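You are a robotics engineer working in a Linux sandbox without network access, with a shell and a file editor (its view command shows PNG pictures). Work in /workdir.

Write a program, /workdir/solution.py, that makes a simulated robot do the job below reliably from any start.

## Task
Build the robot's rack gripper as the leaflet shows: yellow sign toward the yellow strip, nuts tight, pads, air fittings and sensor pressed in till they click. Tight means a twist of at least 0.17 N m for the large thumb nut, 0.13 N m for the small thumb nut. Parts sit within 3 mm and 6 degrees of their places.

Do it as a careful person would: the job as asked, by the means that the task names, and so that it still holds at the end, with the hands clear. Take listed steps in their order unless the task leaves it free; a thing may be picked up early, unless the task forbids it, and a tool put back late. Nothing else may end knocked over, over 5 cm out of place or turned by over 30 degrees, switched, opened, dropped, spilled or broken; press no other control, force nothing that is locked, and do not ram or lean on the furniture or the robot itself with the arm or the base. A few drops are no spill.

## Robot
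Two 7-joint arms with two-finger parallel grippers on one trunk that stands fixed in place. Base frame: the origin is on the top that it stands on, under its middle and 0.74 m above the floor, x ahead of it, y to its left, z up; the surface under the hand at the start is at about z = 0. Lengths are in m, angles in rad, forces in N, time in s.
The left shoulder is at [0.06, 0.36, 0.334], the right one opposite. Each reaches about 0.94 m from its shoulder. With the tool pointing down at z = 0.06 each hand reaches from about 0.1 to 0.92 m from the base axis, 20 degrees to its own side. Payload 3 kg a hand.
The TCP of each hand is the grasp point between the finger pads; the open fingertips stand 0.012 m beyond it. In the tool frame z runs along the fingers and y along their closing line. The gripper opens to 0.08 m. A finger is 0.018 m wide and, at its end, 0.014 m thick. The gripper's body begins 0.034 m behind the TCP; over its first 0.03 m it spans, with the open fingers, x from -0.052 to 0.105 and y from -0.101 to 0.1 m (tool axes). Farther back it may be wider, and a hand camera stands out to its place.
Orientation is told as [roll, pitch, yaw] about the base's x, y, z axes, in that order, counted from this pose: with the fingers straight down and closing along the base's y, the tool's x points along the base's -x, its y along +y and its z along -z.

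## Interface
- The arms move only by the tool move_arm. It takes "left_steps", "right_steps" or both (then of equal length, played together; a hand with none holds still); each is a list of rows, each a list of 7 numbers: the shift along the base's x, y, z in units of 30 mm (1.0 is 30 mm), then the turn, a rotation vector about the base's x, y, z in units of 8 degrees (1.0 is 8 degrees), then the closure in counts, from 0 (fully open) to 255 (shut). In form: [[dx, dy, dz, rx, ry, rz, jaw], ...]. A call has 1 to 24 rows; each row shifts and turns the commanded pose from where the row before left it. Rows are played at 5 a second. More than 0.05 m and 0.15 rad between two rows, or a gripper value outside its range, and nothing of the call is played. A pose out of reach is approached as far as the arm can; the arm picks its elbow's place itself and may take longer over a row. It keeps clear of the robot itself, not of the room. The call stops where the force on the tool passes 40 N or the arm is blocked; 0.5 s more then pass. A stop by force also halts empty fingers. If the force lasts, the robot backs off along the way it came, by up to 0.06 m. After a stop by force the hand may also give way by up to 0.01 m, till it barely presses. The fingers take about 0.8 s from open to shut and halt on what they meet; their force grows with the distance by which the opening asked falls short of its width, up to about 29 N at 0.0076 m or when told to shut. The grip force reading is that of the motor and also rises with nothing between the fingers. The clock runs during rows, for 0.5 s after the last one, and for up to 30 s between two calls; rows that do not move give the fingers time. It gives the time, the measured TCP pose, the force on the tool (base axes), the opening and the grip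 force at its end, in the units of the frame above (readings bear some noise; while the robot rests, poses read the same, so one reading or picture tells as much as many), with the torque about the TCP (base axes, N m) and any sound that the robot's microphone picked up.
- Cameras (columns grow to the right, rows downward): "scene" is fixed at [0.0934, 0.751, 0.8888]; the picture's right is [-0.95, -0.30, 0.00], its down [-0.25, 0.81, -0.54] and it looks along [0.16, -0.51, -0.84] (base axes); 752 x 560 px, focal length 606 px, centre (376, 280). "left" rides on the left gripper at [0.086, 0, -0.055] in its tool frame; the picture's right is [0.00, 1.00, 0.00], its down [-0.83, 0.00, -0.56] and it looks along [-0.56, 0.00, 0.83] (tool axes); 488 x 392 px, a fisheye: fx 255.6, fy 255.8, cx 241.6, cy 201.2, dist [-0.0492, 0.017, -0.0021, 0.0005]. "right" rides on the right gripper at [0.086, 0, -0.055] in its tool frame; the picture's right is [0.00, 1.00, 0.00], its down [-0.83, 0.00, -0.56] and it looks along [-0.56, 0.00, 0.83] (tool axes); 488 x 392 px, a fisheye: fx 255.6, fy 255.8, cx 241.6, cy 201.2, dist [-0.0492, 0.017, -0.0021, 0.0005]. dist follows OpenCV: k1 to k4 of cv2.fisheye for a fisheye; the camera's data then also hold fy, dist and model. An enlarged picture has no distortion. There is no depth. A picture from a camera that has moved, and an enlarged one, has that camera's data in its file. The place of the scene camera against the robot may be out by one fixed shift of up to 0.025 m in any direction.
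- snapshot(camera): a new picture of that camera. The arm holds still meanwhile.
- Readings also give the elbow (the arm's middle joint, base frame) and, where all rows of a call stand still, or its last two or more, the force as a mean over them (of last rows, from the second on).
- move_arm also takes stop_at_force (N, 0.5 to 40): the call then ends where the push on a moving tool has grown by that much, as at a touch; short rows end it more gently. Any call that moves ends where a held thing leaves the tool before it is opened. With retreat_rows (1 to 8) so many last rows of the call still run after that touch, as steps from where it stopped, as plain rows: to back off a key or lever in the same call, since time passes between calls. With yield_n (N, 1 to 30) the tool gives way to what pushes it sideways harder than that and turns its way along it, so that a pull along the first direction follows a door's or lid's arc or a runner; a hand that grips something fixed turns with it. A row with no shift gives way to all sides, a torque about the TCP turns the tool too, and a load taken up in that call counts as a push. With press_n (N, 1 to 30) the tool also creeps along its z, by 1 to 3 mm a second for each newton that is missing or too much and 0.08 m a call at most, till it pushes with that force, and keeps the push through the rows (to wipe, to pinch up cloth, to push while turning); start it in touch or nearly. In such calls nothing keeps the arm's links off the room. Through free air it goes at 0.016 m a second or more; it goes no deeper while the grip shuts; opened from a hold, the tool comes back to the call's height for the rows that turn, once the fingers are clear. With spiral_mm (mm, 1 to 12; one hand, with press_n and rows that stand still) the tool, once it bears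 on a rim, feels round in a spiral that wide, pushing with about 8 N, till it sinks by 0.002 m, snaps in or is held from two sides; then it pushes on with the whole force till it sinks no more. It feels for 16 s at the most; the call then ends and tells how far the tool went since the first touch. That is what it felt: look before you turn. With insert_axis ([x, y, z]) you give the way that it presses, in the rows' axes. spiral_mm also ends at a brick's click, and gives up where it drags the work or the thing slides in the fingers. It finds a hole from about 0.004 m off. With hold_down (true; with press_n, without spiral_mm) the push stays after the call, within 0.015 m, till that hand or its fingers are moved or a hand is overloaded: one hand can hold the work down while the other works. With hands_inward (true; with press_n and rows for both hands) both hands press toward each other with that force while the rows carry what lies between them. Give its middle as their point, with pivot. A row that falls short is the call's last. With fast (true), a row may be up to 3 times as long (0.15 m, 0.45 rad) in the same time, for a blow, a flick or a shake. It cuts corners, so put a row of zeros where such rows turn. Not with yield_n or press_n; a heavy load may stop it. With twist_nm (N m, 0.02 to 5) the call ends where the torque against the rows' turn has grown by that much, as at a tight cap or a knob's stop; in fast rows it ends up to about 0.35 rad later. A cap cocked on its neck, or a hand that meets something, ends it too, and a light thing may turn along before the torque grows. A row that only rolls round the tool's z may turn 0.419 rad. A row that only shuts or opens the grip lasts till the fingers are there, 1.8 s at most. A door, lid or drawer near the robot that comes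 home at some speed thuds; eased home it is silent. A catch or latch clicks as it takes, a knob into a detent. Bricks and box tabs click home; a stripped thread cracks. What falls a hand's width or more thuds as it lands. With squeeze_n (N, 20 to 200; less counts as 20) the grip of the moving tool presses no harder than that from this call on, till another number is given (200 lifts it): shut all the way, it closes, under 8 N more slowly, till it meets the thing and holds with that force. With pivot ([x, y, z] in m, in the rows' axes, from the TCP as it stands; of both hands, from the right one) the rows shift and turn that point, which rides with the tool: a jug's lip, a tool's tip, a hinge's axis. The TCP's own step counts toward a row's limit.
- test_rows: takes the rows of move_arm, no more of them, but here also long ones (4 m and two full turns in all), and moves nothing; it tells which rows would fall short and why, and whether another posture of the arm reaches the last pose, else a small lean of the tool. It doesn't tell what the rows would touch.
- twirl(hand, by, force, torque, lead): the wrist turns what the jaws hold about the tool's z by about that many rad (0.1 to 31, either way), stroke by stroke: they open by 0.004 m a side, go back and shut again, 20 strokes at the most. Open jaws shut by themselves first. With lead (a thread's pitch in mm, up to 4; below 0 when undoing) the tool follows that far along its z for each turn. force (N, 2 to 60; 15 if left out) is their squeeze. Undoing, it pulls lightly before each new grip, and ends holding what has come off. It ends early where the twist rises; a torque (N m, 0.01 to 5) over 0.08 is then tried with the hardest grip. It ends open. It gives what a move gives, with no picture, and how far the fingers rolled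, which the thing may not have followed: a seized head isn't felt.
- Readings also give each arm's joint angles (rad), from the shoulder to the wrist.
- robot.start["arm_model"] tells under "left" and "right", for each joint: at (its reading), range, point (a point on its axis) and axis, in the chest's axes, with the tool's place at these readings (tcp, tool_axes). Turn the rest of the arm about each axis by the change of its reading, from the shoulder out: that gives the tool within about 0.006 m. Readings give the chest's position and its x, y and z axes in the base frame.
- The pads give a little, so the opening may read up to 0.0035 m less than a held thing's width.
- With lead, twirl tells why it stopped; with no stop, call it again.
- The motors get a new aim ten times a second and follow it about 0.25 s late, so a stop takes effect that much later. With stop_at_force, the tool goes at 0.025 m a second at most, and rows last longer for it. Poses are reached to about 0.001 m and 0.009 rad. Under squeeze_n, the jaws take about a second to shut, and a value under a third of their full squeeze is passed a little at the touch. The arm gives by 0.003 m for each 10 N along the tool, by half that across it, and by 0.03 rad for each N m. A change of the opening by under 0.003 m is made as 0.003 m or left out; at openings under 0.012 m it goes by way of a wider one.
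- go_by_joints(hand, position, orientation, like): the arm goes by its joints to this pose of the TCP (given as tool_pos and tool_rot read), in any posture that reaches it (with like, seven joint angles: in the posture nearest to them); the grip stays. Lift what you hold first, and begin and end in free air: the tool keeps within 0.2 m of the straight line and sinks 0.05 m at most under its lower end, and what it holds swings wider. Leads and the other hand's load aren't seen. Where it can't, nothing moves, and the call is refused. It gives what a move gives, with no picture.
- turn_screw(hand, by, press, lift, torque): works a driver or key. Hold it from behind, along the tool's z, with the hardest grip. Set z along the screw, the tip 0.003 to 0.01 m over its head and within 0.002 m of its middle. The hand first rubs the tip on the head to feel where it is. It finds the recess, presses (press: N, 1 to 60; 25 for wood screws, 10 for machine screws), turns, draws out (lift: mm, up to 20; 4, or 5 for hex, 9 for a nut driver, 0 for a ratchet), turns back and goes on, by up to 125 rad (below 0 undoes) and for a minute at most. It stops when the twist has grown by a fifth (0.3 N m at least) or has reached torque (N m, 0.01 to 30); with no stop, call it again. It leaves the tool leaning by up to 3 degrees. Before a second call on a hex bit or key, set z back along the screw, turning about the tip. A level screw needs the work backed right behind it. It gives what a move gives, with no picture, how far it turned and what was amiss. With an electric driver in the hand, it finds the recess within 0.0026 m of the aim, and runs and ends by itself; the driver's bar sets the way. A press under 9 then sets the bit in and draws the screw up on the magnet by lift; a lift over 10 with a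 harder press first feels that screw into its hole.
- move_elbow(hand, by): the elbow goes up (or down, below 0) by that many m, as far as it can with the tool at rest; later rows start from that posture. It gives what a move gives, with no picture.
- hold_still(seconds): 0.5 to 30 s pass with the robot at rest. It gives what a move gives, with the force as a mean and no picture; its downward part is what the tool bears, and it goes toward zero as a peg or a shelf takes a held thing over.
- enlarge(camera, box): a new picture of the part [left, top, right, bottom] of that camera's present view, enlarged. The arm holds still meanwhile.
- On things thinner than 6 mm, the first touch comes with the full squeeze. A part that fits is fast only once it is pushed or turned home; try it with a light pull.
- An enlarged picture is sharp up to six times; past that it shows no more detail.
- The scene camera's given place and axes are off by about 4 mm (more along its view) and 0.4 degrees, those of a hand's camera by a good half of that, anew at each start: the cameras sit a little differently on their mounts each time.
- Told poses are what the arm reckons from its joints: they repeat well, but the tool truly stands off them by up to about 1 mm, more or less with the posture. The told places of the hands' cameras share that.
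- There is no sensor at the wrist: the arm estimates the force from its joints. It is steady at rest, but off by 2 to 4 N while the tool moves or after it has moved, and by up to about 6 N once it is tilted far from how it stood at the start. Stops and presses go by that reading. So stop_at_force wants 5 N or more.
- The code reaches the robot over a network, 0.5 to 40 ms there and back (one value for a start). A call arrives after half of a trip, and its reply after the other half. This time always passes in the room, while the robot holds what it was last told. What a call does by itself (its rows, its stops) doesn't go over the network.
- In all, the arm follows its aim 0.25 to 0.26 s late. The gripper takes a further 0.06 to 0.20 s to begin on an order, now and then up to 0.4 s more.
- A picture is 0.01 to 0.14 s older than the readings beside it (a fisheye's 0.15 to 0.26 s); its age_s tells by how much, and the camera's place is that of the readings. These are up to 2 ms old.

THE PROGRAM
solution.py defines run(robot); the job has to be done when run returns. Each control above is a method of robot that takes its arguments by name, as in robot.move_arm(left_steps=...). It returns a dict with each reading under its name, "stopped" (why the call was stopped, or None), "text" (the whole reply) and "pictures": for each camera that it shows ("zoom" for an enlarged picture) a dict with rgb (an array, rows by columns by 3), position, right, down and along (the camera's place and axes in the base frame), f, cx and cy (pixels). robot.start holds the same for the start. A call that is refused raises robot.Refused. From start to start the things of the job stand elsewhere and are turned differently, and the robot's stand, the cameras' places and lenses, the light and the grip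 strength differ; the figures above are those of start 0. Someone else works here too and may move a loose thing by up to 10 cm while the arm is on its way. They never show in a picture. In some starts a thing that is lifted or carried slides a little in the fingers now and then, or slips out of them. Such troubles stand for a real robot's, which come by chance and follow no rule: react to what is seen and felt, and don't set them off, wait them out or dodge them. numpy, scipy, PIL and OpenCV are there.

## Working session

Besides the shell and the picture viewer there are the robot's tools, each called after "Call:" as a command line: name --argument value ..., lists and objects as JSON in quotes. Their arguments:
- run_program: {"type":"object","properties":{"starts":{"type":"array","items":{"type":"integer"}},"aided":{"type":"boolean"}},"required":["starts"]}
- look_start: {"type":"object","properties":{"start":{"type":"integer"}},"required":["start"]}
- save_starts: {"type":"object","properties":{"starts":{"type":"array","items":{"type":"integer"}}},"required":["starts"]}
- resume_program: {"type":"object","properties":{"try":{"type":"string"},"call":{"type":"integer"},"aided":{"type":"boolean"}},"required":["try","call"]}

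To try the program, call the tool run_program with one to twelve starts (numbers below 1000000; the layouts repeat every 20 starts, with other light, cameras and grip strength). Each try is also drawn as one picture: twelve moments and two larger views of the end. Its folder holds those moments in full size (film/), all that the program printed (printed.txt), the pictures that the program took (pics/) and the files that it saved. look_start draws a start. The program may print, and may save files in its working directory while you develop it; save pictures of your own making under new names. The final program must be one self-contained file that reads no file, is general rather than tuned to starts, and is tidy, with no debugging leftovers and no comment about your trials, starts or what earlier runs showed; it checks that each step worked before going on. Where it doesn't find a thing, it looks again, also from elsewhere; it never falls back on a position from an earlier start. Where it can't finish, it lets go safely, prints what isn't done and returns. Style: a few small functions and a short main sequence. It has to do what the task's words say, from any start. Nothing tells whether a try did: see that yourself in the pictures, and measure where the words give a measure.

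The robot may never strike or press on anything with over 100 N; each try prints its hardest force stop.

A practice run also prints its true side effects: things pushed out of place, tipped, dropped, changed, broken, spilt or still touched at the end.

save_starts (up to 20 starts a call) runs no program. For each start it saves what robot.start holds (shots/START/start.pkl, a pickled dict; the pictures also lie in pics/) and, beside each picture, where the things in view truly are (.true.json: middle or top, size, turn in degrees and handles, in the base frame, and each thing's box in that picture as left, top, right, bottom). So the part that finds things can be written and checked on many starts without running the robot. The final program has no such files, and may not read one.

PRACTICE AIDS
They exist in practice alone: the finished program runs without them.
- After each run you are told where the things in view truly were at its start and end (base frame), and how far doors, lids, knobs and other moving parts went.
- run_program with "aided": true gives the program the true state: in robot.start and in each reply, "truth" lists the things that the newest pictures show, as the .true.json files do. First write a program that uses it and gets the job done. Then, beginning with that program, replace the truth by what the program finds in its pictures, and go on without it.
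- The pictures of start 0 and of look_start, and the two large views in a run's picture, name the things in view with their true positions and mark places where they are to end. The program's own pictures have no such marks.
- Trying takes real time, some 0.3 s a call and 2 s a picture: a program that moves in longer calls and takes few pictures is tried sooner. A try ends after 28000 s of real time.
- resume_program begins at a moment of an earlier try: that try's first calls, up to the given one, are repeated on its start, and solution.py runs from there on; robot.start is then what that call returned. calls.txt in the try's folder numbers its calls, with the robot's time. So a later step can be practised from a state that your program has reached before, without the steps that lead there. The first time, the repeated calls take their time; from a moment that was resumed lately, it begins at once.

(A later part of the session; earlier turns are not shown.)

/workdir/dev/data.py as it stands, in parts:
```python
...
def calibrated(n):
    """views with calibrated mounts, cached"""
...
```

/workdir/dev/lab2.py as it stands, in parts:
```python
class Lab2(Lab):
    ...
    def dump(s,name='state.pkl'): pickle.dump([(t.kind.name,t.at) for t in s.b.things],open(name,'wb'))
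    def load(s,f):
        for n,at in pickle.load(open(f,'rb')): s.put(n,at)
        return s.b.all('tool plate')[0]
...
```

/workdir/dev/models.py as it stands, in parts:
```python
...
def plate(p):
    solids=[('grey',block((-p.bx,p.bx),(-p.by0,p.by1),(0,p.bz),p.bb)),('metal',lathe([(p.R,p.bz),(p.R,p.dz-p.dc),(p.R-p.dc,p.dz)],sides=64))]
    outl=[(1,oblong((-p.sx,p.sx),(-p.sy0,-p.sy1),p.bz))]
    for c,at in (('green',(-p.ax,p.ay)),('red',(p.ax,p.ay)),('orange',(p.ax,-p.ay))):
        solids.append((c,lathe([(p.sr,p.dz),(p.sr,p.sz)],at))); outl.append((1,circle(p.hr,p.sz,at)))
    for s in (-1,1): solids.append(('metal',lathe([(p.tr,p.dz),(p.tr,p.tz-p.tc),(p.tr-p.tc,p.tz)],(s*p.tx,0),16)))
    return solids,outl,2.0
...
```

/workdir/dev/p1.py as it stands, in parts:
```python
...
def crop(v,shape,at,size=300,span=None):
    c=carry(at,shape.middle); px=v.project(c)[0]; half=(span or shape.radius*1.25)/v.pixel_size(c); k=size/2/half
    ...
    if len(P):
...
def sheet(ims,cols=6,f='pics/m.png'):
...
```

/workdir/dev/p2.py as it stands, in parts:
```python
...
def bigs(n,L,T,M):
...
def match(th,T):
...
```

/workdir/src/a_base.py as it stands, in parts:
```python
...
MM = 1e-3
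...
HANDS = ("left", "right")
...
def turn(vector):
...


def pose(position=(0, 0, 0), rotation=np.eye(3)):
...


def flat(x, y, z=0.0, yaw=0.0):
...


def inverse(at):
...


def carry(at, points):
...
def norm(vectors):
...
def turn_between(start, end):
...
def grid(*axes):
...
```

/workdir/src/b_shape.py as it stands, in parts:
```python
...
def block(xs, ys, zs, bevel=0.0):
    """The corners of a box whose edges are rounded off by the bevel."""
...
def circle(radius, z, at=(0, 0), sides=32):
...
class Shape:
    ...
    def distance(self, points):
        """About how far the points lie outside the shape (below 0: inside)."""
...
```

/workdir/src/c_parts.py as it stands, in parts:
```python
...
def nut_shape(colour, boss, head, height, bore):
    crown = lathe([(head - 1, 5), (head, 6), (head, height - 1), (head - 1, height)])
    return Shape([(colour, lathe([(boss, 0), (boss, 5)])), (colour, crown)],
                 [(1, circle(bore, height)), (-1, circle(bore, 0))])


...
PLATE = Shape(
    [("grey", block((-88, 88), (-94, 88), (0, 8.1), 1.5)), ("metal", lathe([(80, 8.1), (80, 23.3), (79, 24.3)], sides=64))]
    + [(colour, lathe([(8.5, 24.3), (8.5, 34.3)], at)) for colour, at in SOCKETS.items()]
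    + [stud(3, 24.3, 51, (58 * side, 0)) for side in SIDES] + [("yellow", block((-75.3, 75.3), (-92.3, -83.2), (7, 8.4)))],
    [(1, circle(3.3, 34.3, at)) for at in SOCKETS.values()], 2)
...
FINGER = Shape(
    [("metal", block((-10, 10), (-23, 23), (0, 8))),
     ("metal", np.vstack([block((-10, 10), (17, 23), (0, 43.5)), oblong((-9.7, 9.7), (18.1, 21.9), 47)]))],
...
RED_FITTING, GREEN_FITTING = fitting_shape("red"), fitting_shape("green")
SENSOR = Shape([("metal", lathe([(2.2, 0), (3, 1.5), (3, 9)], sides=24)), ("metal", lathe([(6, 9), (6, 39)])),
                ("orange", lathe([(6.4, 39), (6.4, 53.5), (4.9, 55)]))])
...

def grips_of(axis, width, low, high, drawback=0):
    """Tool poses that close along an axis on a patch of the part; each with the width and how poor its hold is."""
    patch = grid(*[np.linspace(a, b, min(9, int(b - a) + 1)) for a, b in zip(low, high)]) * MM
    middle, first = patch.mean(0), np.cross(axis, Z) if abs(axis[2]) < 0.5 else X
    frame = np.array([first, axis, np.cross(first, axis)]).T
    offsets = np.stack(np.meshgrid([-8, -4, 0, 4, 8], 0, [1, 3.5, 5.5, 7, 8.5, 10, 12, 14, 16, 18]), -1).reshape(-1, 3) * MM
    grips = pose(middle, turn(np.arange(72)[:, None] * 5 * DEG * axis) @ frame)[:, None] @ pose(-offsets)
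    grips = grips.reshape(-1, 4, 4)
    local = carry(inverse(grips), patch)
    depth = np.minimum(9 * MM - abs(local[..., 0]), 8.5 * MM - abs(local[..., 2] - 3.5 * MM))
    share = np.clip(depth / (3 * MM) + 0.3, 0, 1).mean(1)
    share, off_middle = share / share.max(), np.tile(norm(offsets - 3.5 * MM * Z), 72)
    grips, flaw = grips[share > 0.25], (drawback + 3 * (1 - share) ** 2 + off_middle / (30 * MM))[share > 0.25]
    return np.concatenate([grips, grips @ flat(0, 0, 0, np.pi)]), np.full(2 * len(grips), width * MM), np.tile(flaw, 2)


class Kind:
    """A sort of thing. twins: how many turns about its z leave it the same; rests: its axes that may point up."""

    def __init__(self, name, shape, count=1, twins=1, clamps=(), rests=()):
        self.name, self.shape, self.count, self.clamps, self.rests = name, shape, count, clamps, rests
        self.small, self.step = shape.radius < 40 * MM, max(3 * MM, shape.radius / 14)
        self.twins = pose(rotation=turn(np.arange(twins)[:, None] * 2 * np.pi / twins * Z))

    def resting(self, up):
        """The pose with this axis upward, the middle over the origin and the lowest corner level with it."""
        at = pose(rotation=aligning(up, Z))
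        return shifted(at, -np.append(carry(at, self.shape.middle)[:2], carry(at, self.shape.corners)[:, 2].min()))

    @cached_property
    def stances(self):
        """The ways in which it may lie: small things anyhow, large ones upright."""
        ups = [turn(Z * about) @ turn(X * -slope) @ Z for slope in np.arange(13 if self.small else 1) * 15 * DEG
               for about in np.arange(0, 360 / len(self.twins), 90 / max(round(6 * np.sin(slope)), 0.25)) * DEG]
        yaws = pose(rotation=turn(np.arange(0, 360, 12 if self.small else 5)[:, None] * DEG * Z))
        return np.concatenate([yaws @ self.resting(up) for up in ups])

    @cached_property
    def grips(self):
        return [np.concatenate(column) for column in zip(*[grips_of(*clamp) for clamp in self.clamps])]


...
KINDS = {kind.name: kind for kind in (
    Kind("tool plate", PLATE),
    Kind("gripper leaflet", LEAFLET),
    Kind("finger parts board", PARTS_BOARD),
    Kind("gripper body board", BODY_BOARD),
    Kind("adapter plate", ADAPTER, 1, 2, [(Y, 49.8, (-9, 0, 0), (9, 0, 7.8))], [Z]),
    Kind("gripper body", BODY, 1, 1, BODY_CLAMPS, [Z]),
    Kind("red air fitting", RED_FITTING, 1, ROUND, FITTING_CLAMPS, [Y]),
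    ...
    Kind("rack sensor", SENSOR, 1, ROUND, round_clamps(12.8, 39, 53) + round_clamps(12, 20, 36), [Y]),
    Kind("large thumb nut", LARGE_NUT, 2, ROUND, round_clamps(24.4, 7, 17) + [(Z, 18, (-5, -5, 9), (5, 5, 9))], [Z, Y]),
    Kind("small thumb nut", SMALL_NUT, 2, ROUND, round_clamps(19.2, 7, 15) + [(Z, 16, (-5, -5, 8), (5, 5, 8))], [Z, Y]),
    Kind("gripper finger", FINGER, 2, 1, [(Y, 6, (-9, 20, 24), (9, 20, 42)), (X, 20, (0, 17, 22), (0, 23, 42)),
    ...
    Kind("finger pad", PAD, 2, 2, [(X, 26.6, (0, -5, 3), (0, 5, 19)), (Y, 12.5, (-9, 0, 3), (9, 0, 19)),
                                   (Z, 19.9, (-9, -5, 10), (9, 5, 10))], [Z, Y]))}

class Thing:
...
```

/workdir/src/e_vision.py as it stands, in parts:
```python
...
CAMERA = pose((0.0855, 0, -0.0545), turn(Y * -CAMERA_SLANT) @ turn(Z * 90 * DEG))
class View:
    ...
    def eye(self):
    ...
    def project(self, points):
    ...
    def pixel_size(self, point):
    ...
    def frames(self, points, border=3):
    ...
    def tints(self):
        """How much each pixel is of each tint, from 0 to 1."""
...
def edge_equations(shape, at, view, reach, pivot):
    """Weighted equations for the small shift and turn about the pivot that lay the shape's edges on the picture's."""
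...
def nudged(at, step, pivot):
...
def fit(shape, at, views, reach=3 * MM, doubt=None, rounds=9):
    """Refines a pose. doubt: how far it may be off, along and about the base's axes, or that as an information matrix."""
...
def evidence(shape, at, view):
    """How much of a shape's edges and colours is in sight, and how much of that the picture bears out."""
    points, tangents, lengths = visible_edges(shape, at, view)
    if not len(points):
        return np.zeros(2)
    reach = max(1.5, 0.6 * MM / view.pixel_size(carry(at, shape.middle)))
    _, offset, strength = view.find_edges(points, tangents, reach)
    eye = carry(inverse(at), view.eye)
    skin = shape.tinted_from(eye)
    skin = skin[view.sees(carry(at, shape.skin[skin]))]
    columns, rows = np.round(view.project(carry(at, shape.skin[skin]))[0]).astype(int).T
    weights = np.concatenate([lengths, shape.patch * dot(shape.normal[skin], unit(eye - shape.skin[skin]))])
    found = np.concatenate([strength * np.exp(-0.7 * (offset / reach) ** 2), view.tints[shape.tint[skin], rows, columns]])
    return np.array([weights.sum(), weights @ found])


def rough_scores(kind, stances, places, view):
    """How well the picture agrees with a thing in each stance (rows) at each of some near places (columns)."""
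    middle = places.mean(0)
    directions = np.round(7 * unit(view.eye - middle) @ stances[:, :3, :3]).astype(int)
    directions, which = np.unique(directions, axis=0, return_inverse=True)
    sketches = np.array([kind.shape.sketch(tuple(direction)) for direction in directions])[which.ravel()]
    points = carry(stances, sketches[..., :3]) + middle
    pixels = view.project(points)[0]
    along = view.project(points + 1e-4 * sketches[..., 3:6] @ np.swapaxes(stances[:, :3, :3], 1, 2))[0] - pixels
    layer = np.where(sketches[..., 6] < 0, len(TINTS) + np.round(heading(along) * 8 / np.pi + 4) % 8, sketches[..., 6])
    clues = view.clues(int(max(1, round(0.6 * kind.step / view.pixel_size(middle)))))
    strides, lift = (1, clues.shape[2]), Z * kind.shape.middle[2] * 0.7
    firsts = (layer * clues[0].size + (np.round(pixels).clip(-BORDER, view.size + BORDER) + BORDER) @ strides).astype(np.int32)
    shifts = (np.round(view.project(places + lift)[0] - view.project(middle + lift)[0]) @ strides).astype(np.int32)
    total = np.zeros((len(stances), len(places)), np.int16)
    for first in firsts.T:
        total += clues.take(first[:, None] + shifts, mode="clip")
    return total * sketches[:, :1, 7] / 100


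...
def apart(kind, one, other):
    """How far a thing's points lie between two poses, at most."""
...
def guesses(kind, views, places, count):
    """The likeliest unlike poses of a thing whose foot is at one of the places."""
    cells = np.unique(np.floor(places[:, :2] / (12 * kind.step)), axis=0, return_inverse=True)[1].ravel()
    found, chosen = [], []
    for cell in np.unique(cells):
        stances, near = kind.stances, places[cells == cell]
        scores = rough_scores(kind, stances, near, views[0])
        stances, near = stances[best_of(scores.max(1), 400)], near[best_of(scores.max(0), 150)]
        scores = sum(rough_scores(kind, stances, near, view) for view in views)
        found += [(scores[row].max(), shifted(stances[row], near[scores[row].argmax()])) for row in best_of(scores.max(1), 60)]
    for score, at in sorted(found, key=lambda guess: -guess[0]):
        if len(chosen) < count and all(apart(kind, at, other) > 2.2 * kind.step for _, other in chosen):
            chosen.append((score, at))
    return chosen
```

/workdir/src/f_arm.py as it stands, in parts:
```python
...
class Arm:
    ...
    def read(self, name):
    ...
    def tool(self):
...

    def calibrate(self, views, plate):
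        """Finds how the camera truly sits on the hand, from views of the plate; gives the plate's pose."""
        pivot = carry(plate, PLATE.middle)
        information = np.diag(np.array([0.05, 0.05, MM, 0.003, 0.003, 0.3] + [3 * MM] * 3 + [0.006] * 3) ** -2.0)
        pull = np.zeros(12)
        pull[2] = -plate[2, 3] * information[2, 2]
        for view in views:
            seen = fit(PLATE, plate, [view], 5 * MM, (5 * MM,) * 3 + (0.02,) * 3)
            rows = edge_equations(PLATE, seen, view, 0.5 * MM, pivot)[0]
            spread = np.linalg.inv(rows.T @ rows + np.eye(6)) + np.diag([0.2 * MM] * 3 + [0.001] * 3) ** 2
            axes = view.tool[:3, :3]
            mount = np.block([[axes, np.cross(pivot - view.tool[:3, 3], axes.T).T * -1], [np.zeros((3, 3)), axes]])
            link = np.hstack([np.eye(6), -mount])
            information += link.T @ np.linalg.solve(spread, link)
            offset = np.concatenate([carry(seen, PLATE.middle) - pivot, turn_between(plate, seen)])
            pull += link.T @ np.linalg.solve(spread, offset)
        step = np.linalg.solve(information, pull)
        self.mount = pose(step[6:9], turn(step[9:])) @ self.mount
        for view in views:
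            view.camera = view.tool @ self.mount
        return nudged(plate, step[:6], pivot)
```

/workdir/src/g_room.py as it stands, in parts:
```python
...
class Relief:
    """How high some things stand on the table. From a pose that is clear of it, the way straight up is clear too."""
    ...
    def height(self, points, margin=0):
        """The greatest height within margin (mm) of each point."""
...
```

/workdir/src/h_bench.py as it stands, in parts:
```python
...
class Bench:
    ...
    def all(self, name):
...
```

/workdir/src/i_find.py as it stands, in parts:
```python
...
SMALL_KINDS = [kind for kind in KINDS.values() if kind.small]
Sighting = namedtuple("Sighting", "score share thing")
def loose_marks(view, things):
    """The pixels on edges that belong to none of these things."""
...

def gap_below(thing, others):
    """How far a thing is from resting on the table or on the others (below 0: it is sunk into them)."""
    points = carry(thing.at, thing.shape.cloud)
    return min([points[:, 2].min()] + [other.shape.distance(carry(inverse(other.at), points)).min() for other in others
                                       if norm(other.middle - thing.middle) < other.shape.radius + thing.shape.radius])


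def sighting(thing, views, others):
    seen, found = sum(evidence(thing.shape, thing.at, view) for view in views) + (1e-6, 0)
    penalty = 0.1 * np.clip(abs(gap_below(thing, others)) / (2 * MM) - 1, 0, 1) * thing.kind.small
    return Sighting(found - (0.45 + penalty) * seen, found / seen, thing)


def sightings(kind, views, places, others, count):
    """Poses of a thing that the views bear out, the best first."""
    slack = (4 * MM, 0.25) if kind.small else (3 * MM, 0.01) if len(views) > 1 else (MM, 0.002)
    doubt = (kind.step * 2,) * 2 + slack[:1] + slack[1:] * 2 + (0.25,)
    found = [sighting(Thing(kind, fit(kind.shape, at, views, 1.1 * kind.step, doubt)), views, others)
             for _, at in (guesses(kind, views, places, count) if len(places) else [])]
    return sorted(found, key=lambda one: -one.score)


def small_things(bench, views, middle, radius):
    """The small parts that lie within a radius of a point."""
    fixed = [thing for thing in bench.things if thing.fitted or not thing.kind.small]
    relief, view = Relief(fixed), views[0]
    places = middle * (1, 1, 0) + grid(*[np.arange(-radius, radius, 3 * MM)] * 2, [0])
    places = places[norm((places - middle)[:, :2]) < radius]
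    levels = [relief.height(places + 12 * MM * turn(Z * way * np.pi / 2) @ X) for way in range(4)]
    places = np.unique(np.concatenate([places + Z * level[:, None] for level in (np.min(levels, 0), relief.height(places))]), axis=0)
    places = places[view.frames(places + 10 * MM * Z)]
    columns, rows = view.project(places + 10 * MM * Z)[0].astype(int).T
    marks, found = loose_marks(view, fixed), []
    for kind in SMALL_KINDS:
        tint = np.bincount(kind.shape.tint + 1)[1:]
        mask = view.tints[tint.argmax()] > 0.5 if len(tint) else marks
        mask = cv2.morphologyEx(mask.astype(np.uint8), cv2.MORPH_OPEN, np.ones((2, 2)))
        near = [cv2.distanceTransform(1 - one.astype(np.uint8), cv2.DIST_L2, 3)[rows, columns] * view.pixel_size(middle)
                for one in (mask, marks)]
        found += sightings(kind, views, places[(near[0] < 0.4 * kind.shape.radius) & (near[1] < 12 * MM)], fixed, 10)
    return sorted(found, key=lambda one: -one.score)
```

```bash
cd /workdir; export OPENBLAS_NUM_THREADS=1; python3 - <<'E'
p='src/f_arm.py'; s=open(p).read()
a=s.index('    def calibrate(')
s=s[:a]+'''    def calibrate(self, views, plate):
        """Finds how the camera truly sits on the hand, from views of the plate; gives the plate's pose."""
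        for reach in (10, 5, 2.5, 1.5):
            pivot, slip = carry(plate, PLATE.middle), self.mount @ inverse(CAMERA)
            information = np.diag(np.array([0.05, 0.05, MM, 0.003, 0.003, 0.3] + [3 * MM] * 3 + [0.008] * 3) ** -2.0)
            pull = -information @ np.concatenate([Z * plate[2, 3], np.cross(Z, plate[:3, 2]), slip[:3, 3], turn_between(np.eye(4), slip)])
            for view in views:
                seen = fit(PLATE, plate, [view], reach * MM, (5 * MM,) * 3 + (0.02,) * 3)
                rows = edge_equations(PLATE, seen, view, 0.5 * MM, pivot)[0]
                spread = np.linalg.inv(rows.T @ rows + np.eye(6)) + np.diag([0.2 * MM] * 3 + [0.001] * 3) ** 2
                spread /= max(share_borne_out(PLATE, seen, view) - 0.5, 0.01) ** 2 * 8
                axes = view.tool[:3, :3]
                link = np.block([[np.eye(6), -np.block([[axes, np.cross(axes.T, pivot - view.tool[:3, 3]).T], [0 * axes, axes]])]])
                information += link.T @ np.linalg.solve(spread, link)
                pull += link.T @ np.linalg.solve(spread, np.append(carry(seen, PLATE.middle) - pivot, turn_between(plate, seen)))
            step = np.linalg.solve(information, pull)
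            self.mount, plate = pose(step[6:9], turn(step[9:])) @ self.mount, nudged(plate, step[:6], pivot)
            for view in views:
                view.camera = view.tool @ self.mount
        return plate
'''
open(p,'w').write(s)
p='src/e_vision.py'; s=open(p).read()
s=s.replace('''def rough_scores(''','''def share_borne_out(shape, at, view):
    seen, found = evidence(shape, at, view)
    return found / max(seen, 1e-6)


def rough_scores(''')
open(p,'w').write(s)
E
rm dev/cal*.pkl; python3 - <<'E'
__name__='x'; exec(open('/workdir/dev/p2.py').read())
for n in range(20):
    L,T,M=calibrated(n); s=f"{n} L-R {((M['plateleft']-M['plateright'])[:3,3]*1000).round(1)}"
    for h in HANDS:
        P=M['plate'+h]; C=M[h]@inverse(CAMERA); s+=f" | {norm(C[:3,3])*1000:.1f}mm {norm(Rotation.from_matrix(C[:3,:3]).as_rotvec())*1000:.0f}mr:"
        for l in L:
            if l['tag']=='cal' and l['hand']==h:
                v=l['view']; Q=fit(PLATE,P,[v],2*MM,(.003,)*3+(.01,)*3); d=(carry(Q,PLATE.middle)-carry(P,PLATE.middle))@v.camera[:3,:3]*1000
                s+=f" {norm(d[:2]):.1f}/{share_borne_out(PLATE,Q,v)*100:.0f}"
    print(s)
E
```

```text
0 L-R [-0.1  0.6  0.6] | 3.2mm 5mr: 0.1/93 0.2/84 0.1/89 0.1/93 | 4.8mm 6mr: 0.2/93 0.2/87 0.2/83 0.1/79
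1 L-R [-0.2 -0.   0.8] | 2.6mm 6mr: 0.1/93 0.3/85 0.2/89 0.2/92 | 1.5mm 5mr: 0.1/94 0.1/90 0.2/86 0.2/84
2 L-R [ 0.1  0.1 -0.6] | 5.2mm 6mr: 0.1/93 0.1/87 0.1/91 0.1/93 | 4.8mm 5mr: 0.1/93 0.2/89 0.2/84 0.1/86
3 L-R [-0.9 -0.5  0.5] | 3.4mm 7mr: 0.1/93 0.2/81 0.2/91 0.1/91 | 1.8mm 9mr: 0.3/93 0.1/90 0.2/88 0.2/86
4 L-R [ 1.2 -0.4  0.6] | 2.1mm 5mr: 0.7/93 0.1/86 0.5/88 0.5/88 | 3.8mm 7mr: 0.2/93 0.3/86 0.2/91 0.1/90
5 L-R [0.3 0.8 1.2] | 2.0mm 4mr: 0.3/94 0.3/85 0.4/88 0.2/90 | 1.3mm 2mr: 0.1/92 0.2/87 0.2/83 0.3/83
6 L-R [-0.  -0.5  0.4] | 3.1mm 3mr: 0.1/93 0.1/84 0.1/90 0.1/91 | 1.8mm 4mr: 0.0/93 0.1/89 0.0/83 0.1/85
7 L-R [-0.3  0.5  1.2] | 3.0mm 5mr: 0.2/94 0.2/83 0.1/89 0.2/92 | 4.1mm 2mr: 0.1/93 0.1/90 0.0/87 0.0/84
8 L-R [-0.3 -0.5  0.4] | 5.9mm 2mr: 0.0/93 0.2/87 0.0/87 0.1/91 | 2.4mm 7mr: 0.3/93 0.1/86 0.2/82 0.2/80
9 L-R [-0.5  0.4  0.5] | 3.2mm 3mr: 0.1/94 0.3/81 0.1/89 0.1/90 | 2.3mm 1mr: 0.2/94 0.2/89 0.1/86 0.1/85
10 L-R [ 0.1 -0.1  0. ] | 1.3mm 4mr: 0.0/93 0.0/91 0.1/86 0.1/85 | 2.4mm 6mr: 0.1/93 0.1/90 0.2/90
11 L-R [ 0.1 -0.2  1.6] | 5.0mm 6mr: 0.1/93 0.1/85 0.2/86 0.1/87 | 1.0mm 6mr: 0.2/92 0.1/85 0.1/90 0.2/87
12 L-R [-0.1 -0.5 -0. ] | 4.7mm 2mr: 0.1/94 0.2/82 0.2/85 0.1/89 | 1.4mm 3mr: 0.0/93 0.3/85 0.1/91 0.2/80
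13 L-R [-0.4  0.1  0.7] | 1.1mm 2mr: 0.1/93 0.2/84 0.1/89 0.2/92 | 5.9mm 3mr: 0.1/93 0.1/89 0.1/84 0.1/85
14 L-R [-0.1  0.2  1.2] | 3.3mm 5mr: 0.4/92 0.1/83 0.4/85 0.2/87 | 1.8mm 4mr: 0.1/93 0.2/85 0.2/89 0.2/80
15 L-R [-0.3  0.4  0.6] | 3.4mm 4mr: 0.1/95 0.3/82 0.2/90 0.2/88 | 3.5mm 3mr: 0.1/93 0.1/87 0.2/90 0.0/90
16 L-R [0.1 0.2 0.8] | 6.8mm 7mr: 0.1/93 0.2/83 0.1/92 0.1/93 | 3.1mm 1mr: 0.0/93 0.2/88 0.2/85 0.1/85
17 L-R [ 1.1 -0.4  0.3] | 4.1mm 6mr: 0.0/93 0.3/82 0.1/91 0.2/91 | 3.0mm 5mr: 0.4/93 0.1/90 0.1/86 0.5/87
18 L-R [-0.4 -0.4 -0.1] | 2.2mm 5mr: 0.0/92 0.1/83 0.1/87 0.1/88 | 3.8mm 6mr: 0.3/94 0.2/88 0.2/84 0.1/86
19 L-R [-0.2  1.5  1.5] | 2.6mm 4mr: 0.4/94 0.1/81 0.3/90 0.2/90 | 3.4mm 9mr: 0.6/94 0.3/90 0.4/89 0.2/83
```

```bash
cd /workdir; export OPENBLAS_NUM_THREADS=1; python3 - <<'E'
p='src/c_parts.py'; s=open(p).read()
s=s.replace('[("metal", block((-10, 10), (-23, 23), (0, 8))),','[("metal", block((-10, 10), (-23, 17), (0, 8))),')
s=s.replace('[(1, circle(bore, height)), (-1, circle(bore, 0))])','[(1, circle(bore, height)), (1, circle(head - 1, height)), (-1, circle(bore, 0))])')
open(p,'w').write(s)
p='src/e_vision.py'; s=open(p).read()
s=s.replace("weights = np.concatenate([lengths, shape.patch * dot","weights = np.concatenate([lengths, 0.4 * shape.patch * dot")
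open(p,'w').write(s)
p='src/i_find.py'; s=open(p).read()
s=s.replace('''    return sorted(found, key=lambda one: -one.score)


def small''','''    return sorted(found, key=lambda one: -one.score)


def overlap(one, other):
    if norm(one.middle - other.middle) > one.shape.radius + other.shape.radius:
        return False
    return (other.shape.distance(carry(inverse(other.at) @ one.at, one.shape.cloud)) < -MM).mean() > 0.04 or (
        norm(one.middle - other.middle) < 9 * MM)


def small''')
open(p,'w').write(s)
E
cat > dev/p3.py <<'E'
_n=__name__; __name__='x'; exec(open('/workdir/dev/p2.py').read()); __name__=_n
for n in map(int,sys.argv[1:]):
    L,T,M=calibrated(n); b=bigs(n,L,T,M); R=[]
    for tag in sorted({l['tag'] for l in L if l['tag'].startswith('spot')}):
        ls=[l for l in L if l['tag']==tag]; V=[l['view'] for l in ls]; c=np.array(ls[0]['point']); t0=time.time()
        if not V: continue
        F=small_things(b,V,c,0.055)
        R.append((tag,c,len(V),time.time()-t0,[(s.thing.kind.name,s.thing.at,s.score,s.share) for s in F]))
        for v in V: v.clue_maps.clear(); v.__dict__.pop('tints',0); v.__dict__.pop('edges',0)
    pickle.dump(R,open(f'/workdir/dev/res{n}.pkl','wb'))
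E
cat > dev/p4.py <<'E'
_n=__name__; __name__='x'; exec(open('/workdir/dev/p2.py').read()); __name__=_n
from collections import defaultdict
good=defaultdict(list); false=defaultdict(list); bad=[]; tm=[]; marg=defaultdict(list); errs=defaultdict(list)
for n in range(20):
    _,T=None,json.load(open(f'/workdir/runs/{RUNS[n]}/log.json'))['truth']
    for tag,c,nv,dt,F in pickle.load(open(f'/workdir/dev/res{n}.pkl','rb')):
        tm.append(dt); acc=[]; S=[Sighting(sc,sh,Thing(KINDS[nm],at)) for nm,at,sc,sh in F]
        for s in S:
            if s.score>0 and not any(overlap(s.thing,o.thing) or overlap(o.thing,s.thing) for o in acc): acc.append(s)
        hit=[]
        for s in acc:
            d,dtl,t=match(s.thing,T); nm=s.thing.kind.name
            if d<6:
                hit.append(t)
                if norm((c-t['centre'])[:2])>0.05: continue
                good[nm].append(s.share); errs[nm].append((d,abs(dtl)))
                riv=[o.score for o in S if o.thing.kind is s.thing.kind and norm(o.thing.middle-s.thing.middle)<.012 and norm(o.thing.at[:3,2]-s.thing.at[:3,2])>0.5]
                marg[nm].append(1-max(riv+[0])/s.score)
                if abs(dtl)>6 or d>3.2: bad.append((n,tag,nv,nm,f'd{d:.0f} dt{dtl:.0f} of {t["tilt"]} sh{s.share:.2f}'))
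            else: false[nm].append((round(s.share,2),n,tag,nv))
        for t in T:
            if t['name'] in KINDS and KINDS[t['name']].small and norm((c-t['centre'])[:2])<0.05 and t not in hit: bad.append((n,tag,nv,t['name'],'MISSED',t['tilt']))
print('time',np.mean(tm),np.max(tm))
for k in good: print(f'{k:18s}',len(good[k]),'share',np.percentile(good[k],[0,10,50]),'margin',np.percentile(marg[k],[0,10,50]),'err',np.percentile(errs[k],90,axis=0),'false',len(false[k]),[(float(a),*r) for a,*r in sorted(false[k])[::-1][:3]])
for x in bad: print(*x)
pickle.dump(bad,open('/workdir/dev/bad.pkl','wb'))
E
cat > dev/all.sh <<'E'
cd /workdir; export OPENBLAS_NUM_THREADS=1
python3 dev/p3.py $(seq 0 2 19) & python3 dev/p3.py $(seq 1 2 19); wait; python3 dev/p4.py
E
time sh dev/all.sh
```

```text
time 3.2682352164020276 10.500100374221802
finger pad         42 share [0.69 0.79 0.86] margin [0.01 0.02 0.1 ] err [1.63 2.04] false 0 []
green air fitting  20 share [0.6  0.65 0.73] margin [0.86 0.88 1.  ] err [1.52 1.06] false 1 [(0.47, 5, 'spot1', 3)]
small thumb nut    41 share [0.51 0.6  0.76] margin [0.03 0.52 0.98] err [ 1.77 18.41] false 0 []
red air fitting    19 share [0.68 0.71 0.77] margin [0.78 0.82 0.97] err [1.53 1.29] false 2 [(0.47, 0, 'spot2', 3), (0.46, 3, 'spot3', 3)]
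gripper finger     41 share [0.57 0.68 0.76] margin [0.55 0.61 0.89] err [1.71 0.65] false 7 [(0.6, 7, 'spot1', 1), (0.59, 11, 'spot0', 1), (0.58, 14, 'spot1', 1)]
large thumb nut    41 share [0.56 0.76 0.8 ] margin [0.06 0.56 0.96] err [1.41 1.24] false 4 [(0.53, 7, 'spot6', 3), (0.47, 4, 'spot1', 1), (0.47, 2, 'spot1', 1)]
rack sensor        23 share [0.62 0.72 0.75] margin [0.86 0.96 1.  ] err [1.58 2.1 ] false 1 [(0.48, 19, 'spot0', 3)]
0 spot1 1 small thumb nut d1 dt6 of 0 sh0.66
0 spot3 3 rack sensor MISSED 0
2 spot0 3 finger pad d1 dt-42 of 111 sh0.87
2 spot1 1 small thumb nut d3 dt-61 of 90 sh0.51
4 spot1 1 small thumb nut d1 dt-173 of 180 sh0.60
8 spot0 1 small thumb nut d2 dt-18 of 90 sh0.56
8 spot6 3 finger pad d1 dt-49 of 115 sh0.87
10 spot0 3 small thumb nut d2 dt72 of 90 sh0.56
11 spot6 3 large thumb nut d4 dt-84 of 90 sh0.56
15 spot7 3 gripper finger MISSED 0
16 spot5 3 gripper finger MISSED 0
16 spot7 3 gripper finger MISSED 0
18 spot0 1 small thumb nut d1 dt7 of 0 sh0.89
19 spot1 2 small thumb nut d1 dt74 of 90 sh0.52
real	4m7.734s
user	7m59.354s
sys	0m2.806s
```

```bash
cd /workdir; export OPENBLAS_NUM_THREADS=1; cat > dev/p5.py <<'E'
_n=__name__; __name__='x'; exec(open('/workdir/dev/p2.py').read()); __name__=_n
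ims=[]
for n,tag,nv,nm,*r in [x for x in pickle.load(open('/workdir/dev/bad.pkl','rb')) if x[2]>=int(sys.argv[1])][:int(sys.argv[2])]:
    L,T,M=calibrated(n); V=[l['view'] for l in L if l['tag']==tag]; _,c,_,_,F=[x for x in pickle.load(open(f'/workdir/dev/res{n}.pkl','rb')) if x[0]==tag][0]
    S=[Thing(KINDS[k],at) for k,at,sc,sh in F if k==nm]; ts=[t for t in T if t['name']==nm and norm((c-t['centre'])[:2])<0.05]
    t=max(ts,key=lambda t:min([norm(s.middle-t['centre']) for s in S[:2]]+[1])); S=[s for s in S if norm(s.middle-t['centre'])<0.02]
    k=KINDS[nm]; at=S[0].at if S else pose(t['centre']-k.shape.middle); print(n,tag,nm,r,t['centre'],c,len(S))
    ims+=[crop(v,k.shape,at,250,0.035) for v in (V*3)[:3]]
sheet(ims)
E
python3 dev/p5.py 2 10
```

```text
0 spot3 rack sensor ['MISSED', 0] [0.444, -0.1, 0.043] [ 0.43 -0.07  0.01] 10
2 spot0 finger pad ['d1 dt-42 of 111 sh0.87'] [0.443, -0.16, 0.013] [ 0.41 -0.18  0.01] 7
8 spot6 finger pad ['d1 dt-49 of 115 sh0.87'] [0.345, -0.018, 0.007] [ 0.39 -0.02  0.01] 4
10 spot0 small thumb nut ['d2 dt72 of 90 sh0.56'] [0.218, -0.182, 0.009] [ 0.22 -0.18  0.01] 10
11 spot6 large thumb nut ['d4 dt-84 of 90 sh0.56'] [0.297, -0.013, 0.011] [ 0.3  -0.01  0.01] 10
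15 spot7 gripper finger ['MISSED', 0] [0.458, -0.025, 0.035] [ 0.46 -0.03  0.01] 9
16 spot5 gripper finger ['MISSED', 0] [0.419, 0.073, 0.035] [0.39 0.04 0.01] 5
16 spot7 gripper finger ['MISSED', 0] [0.419, 0.073, 0.035] [0.42 0.07 0.01] 10
19 spot1 small thumb nut ['d1 dt74 of 90 sh0.52'] [0.211, -0.186, 0.009] [ 0.2  -0.2   0.01] 8
```

View /workdir/pics/m.png

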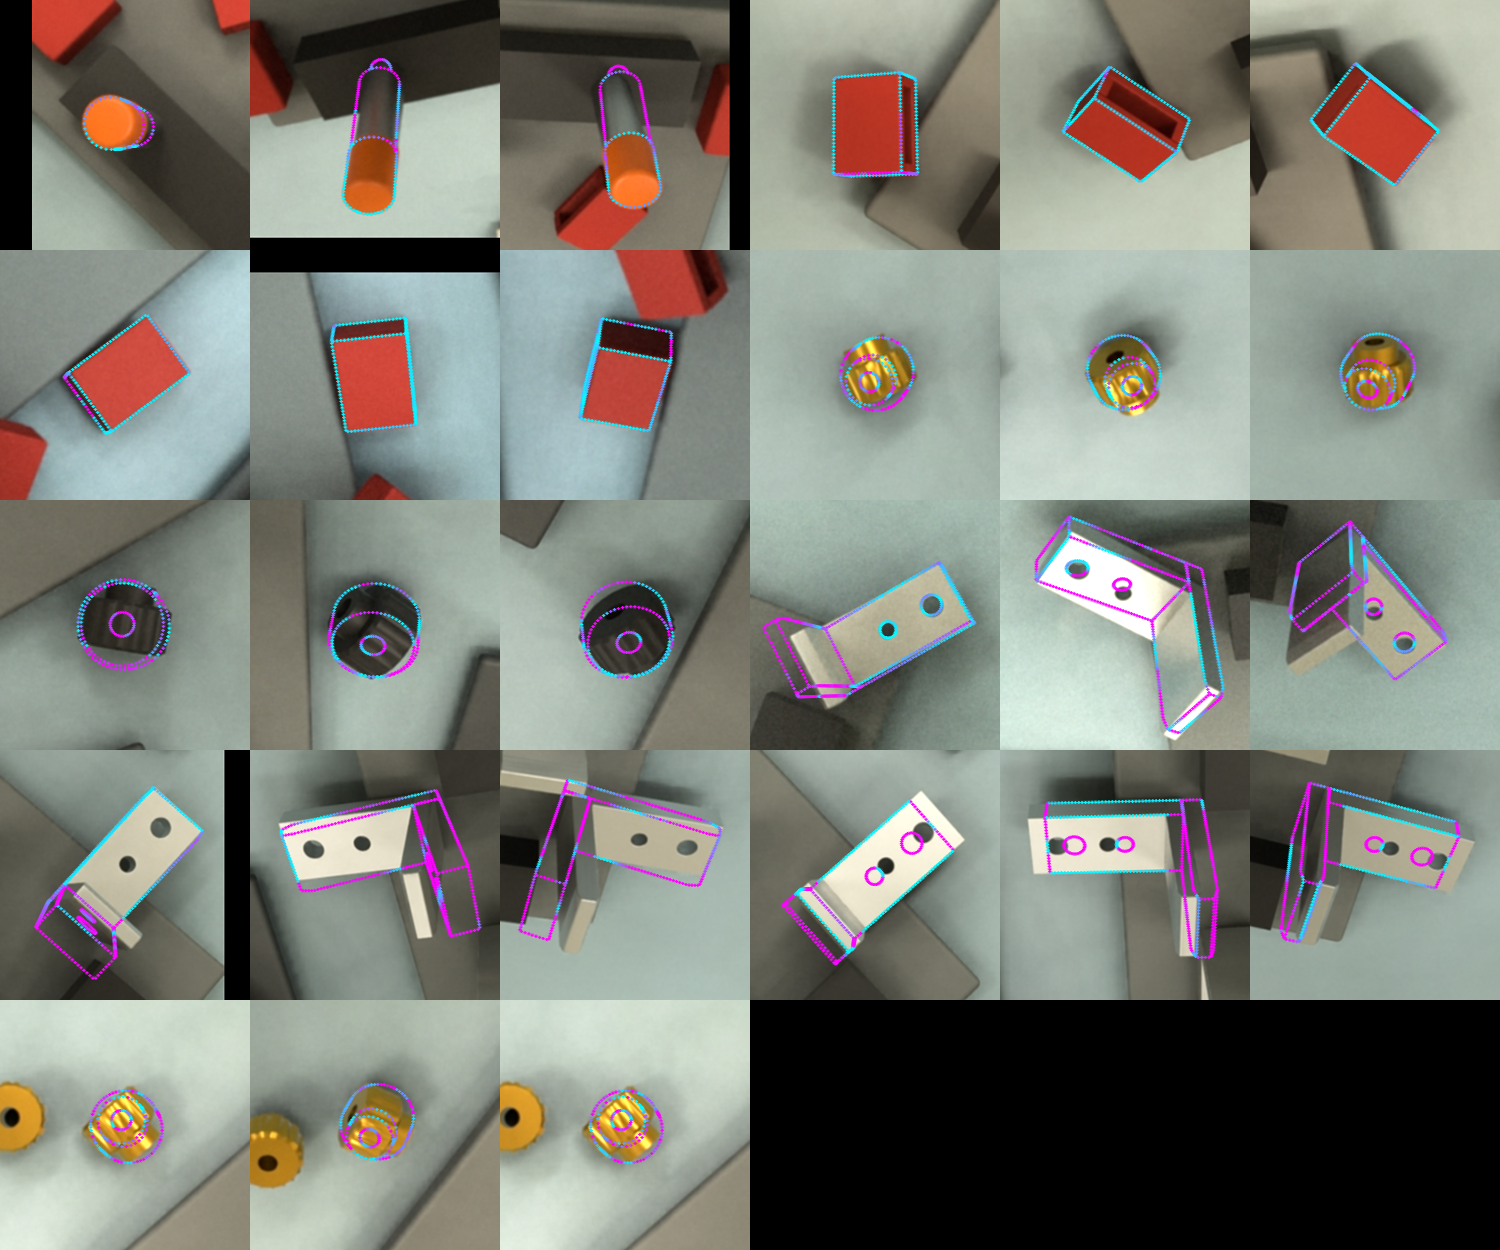

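```bash
cd /workdir; export OPENBLAS_NUM_THREADS=1; python3 - <<'E'
p='src/c_parts.py'; s=open(p).read()
s=s.replace("max(3 * MM, shape.radius / 14)","max(2 * MM, shape.radius / 12.5)")
s=s.replace('''    """A sort of thing. twins: how many turns about its z leave it the same; rests: its axes that may point up."""

    def __init__(self, name, shape, count=1, twins=1, clamps=(), rests=()):
        self.name, self.shape, self.count, self.clamps, self.rests = name, shape, count, clamps, rests
''','''    """A sort of thing. twins: how many turns about its z leave it the same; rests: its axes that may point up;
    double: a change of pose after which it looks nearly the same."""

    def __init__(self, name, shape, count=1, twins=1, clamps=(), rests=(), double=None):
        self.name, self.shape, self.count, self.clamps, self.rests = name, shape, count, clamps, rests
        self.doubles = [np.eye(4)] + ([] if double is None else [double])
''')
s=s.replace("BODY_CLAMPS, [Z]),","BODY_CLAMPS, [Z], flat(0, 0, 0, np.pi)),")
s=s.replace("(5, 5, 9))], [Z, Y]),","(5, 5, 9))], [Z, Y],\n         upside_down(23)),")
s=s.replace("(5, 5, 8))], [Z, Y]),","(5, 5, 8))], [Z, Y],\n         upside_down(21)),")
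s=s.replace("(9, 5, 10))], [Z, Y]))}","(9, 5, 10))], [Z, Y], upside_down(19.9)))}")
s=s.replace('''def grips_of(''','''def upside_down(height):
    return pose(Z * height * MM, turn(X * np.pi))


def grips_of(''')
open(p,'w').write(s)
p='src/i_find.py'; s=open(p).read()
a=s.index('def gap_below'); b=s.index('def overlap')
s=s[:a]+'''def sighting(thing, views, others):
    """Weighs a pose by the views, and by whether the thing then rests on something, neither sunk nor afloat."""
    seen, found = sum(evidence(thing.shape, thing.at, view) for view in views) + (1e-6, 0)
    points = carry(thing.at, thing.shape.cloud)
    gaps = np.min([points[:, 2]] + [other.shape.distance(carry(inverse(other.at), points)) for other in others
                                    if norm(other.middle - thing.middle) < other.shape.radius + thing.shape.radius], axis=0)
    doubt = np.clip(2 * (gaps < -1.5 * MM).mean() - 0.14, 0, 0.25) + 0.1 * np.clip(gaps.min() / (2 * MM) - 1, 0, 1)
    share = found / seen - doubt * thing.kind.small
    return Sighting((share - 0.45) * seen, share, thing)


def sightings(kind, views, places, others, count):
    """Poses of a thing that the views bear out, the best first."""
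    slack = (4 * MM, 0.25) if kind.small else (3 * MM, 0.01) if len(views) > 1 else (MM, 0.002)
    doubt = (kind.step * 2,) * 2 + slack[:1] + slack[1:] * 2 + (0.25,)
    poses = [fit(kind.shape, at, views, 1.2 * kind.step, doubt) for at in guesses(kind, views, places, count)]
    found = [sighting(Thing(kind, at @ double), views, others) for at in poses for double in kind.doubles]
    return sorted(found, key=lambda one: -one.score)


'''+s[b:]
a=s.index('def small_things')
s=s[:a]+'''def places_for(kind, relief, middle, radius):
    """Spots round a point where a thing's foot may be: on the table or on whatever stands there or near by."""
    places = middle * (1, 1, 0) + grid(*[np.arange(-radius, radius, kind.step)] * 2, [0])
    places = places[norm((places - middle)[:, :2]) < radius]
    levels = np.round([relief.height(places + step) for step in grid(*[(-12 * MM, 0, 12 * MM)] * 2, [0])], 3)
    return np.unique(np.concatenate([places + Z * level[:, None] for level in np.sort(levels, axis=0)[::4]]), axis=0)


def small_things(bench, views, middle, radius):
    """The small parts that lie within a radius of a point."""
    fixed = [thing for thing in bench.things if thing.fitted or not thing.kind.small]
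    relief, view, found = Relief(fixed), views[0], []
    marks = loose_marks(view, fixed)
    for kind in SMALL_KINDS:
        places = places_for(kind, relief, middle, radius)
        places = places[view.frames(places + 10 * MM * Z)]
        columns, rows = view.project(places + 10 * MM * Z)[0].astype(int).T
        tint = np.bincount(kind.shape.tint + 1)[1:]
        mask = view.tints[tint.argmax()] > 0.5 if len(tint) else marks
        mask = cv2.morphologyEx(mask.astype(np.uint8), cv2.MORPH_OPEN, np.ones((2, 2)))
        near = [cv2.distanceTransform(1 - one.astype(np.uint8), cv2.DIST_L2, 3)[rows, columns] * view.pixel_size(middle)
                for one in (mask, marks)]
        found += sightings(kind, views, places[(near[0] < 0.4 * kind.shape.radius) & (near[1] < 12 * MM)], fixed, 12)
    return sorted(found, key=lambda one: -one.score)
'''
open(p,'w').write(s)
p='src/e_vision.py'; s=open(p).read()
s=s.replace('''    for score, at in sorted(found, key=lambda guess: -guess[0]):
        if len(chosen) < count and all(apart(kind, at, other) > 2.2 * kind.step for _, other in chosen):
            chosen.append((score, at))''','''    for _, at in sorted(found, key=lambda guess: -guess[0]):
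        if len(chosen) < count and all(apart(kind, at, other) > 2.2 * kind.step for other in chosen):
            chosen.append(at)''')
s=s.replace("cells = np.unique(np.floor(places[:, :2] / (12 * kind.step)), axis=0, return_inverse=True)[1].ravel()","cells = np.floor(places[:, :2] / (14 * kind.step)) @ (1, 1000)")
open(p,'w').write(s)
E
sed -i 's/if s.score>0 and/if s.share>0.5 and/' dev/p4.py; time sh dev/all.sh
```

```text
time 4.202731575051399 8.517829656600952
finger pad         42 share [0.73 0.79 0.86] margin [0.   0.02 0.1 ] err [1.67 1.55] false 0 []
green air fitting  20 share [0.52 0.66 0.75] margin [0.82 0.88 1.  ] err [1.5  1.35] false 0 []
small thumb nut    41 share [0.57 0.69 0.76] margin [0.28 0.54 0.89] err [1.53 4.94] false 0 []
red air fitting    19 share [0.68 0.72 0.76] margin [0.77 0.8  0.92] err [1.51 0.93] false 0 []
gripper finger     44 share [0.53 0.67 0.76] margin [0.42 0.59 0.87] err [1.66 0.66] false 6 [(0.6, 11, 'spot0', 1), (0.58, 7, 'spot1', 1), (0.57, 0, 'spot1', 1)]
rack sensor        20 share [0.5  0.61 0.74] margin [0.95 1.   1.  ] err [1.79 2.08] false 1 [(0.53, 8, 'spot1', 3)]
large thumb nut    41 share [0.74 0.76 0.8 ] margin [0.4  0.53 0.68] err [1.36 1.21] false 0 []
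0 spot1 1 small thumb nut d2 dt175 of 0 sh0.57
0 spot1 1 small thumb nut d2 dt174 of 0 sh0.57
4 spot1 1 small thumb nut d1 dt-174 of 180 sh0.61
4 spot3 3 rack sensor MISSED 0
7 spot0 3 gripper finger d4 dt-0 of 90 sh0.53
8 spot1 3 rack sensor MISSED 0
12 spot0 3 rack sensor d3 dt15 of 0 sh0.50
12 spot3 3 green air fitting d1 dt-13 of 91 sh0.52
14 spot0 3 rack sensor MISSED 0
17 spot2 3 rack sensor MISSED 0
18 spot0 1 small thumb nut d1 dt6 of 0 sh0.88
real	5m14.875s
user	10m11.481s
sys	0m6.023s
```

```bash
cd /workdir; export OPENBLAS_NUM_THREADS=1; python3 - <<'E'
p='src/c_parts.py'; s=open(p).read()
s=s.replace('''carry(at, self.shape.corners)[:, 2].min()))''','''carry(at, self.bulk)[:, 2].min()))''')
s=s.replace('''        self.twins = pose(''','''        self.plug = 9 * MM if shape in (SENSOR, RED_FITTING, GREEN_FITTING) else 0
        self.bulk = shape.cloud[shape.cloud[:, 2] > self.plug - 0.1 * MM]
        self.twins = pose(''')
open(p,'w').write(s)
p='src/i_find.py'; s=open(p).read()
s=s.replace("points = carry(thing.at, thing.shape.cloud)\n    gaps","points = carry(thing.at, thing.kind.bulk)\n    gaps").replace("mean() - 0.14, 0","mean() - 0.06, 0")
open(p,'w').write(s)
E
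(python3 dev/p3.py 4 8 12 &  python3 dev/p3.py 14 17 7; wait); python3 dev/p4.py | grep -v ' 1 small' | tail -9; python3 dev/p5.py 2 6
```

```text
finger pad         42 share [0.65 0.79 0.86] margin [0.   0.02 0.1 ] err [1.67 1.55] false 0 []
green air fitting  20 share [0.51 0.66 0.75] margin [0.82 0.88 1.  ] err [1.5  1.35] false 0 []
small thumb nut    41 share [0.57 0.69 0.76] margin [0.24 0.54 0.85] err [1.53 4.94] false 0 []
red air fitting    19 share [0.68 0.72 0.76] margin [0.77 0.8  0.92] err [1.51 0.93] false 0 []
gripper finger     43 share [0.59 0.67 0.76] margin [0.42 0.59 0.87] err [1.62 0.66] false 6 [(0.6, 11, 'spot0', 1), (0.58, 7, 'spot1', 1), (0.57, 0, 'spot1', 1)]
rack sensor        24 share [0.57 0.72 0.75] margin [0.78 0.97 1.  ] err [1.79 1.96] false 0 []
large thumb nut    41 share [0.74 0.76 0.8 ] margin [0.4  0.53 0.68] err [1.38 1.21] false 0 []
7 spot0 3 gripper finger MISSED 90
12 spot3 3 green air fitting d1 dt-13 of 91 sh0.51
7 spot0 gripper finger ['MISSED', 90] [0.41, -0.188, 0.01] [ 0.39 -0.16  0.01] 12
12 spot3 green air fitting ['d1 dt-13 of 91 sh0.51'] [0.344, -0.017, 0.018] [0.38 0.   0.01] 12
```

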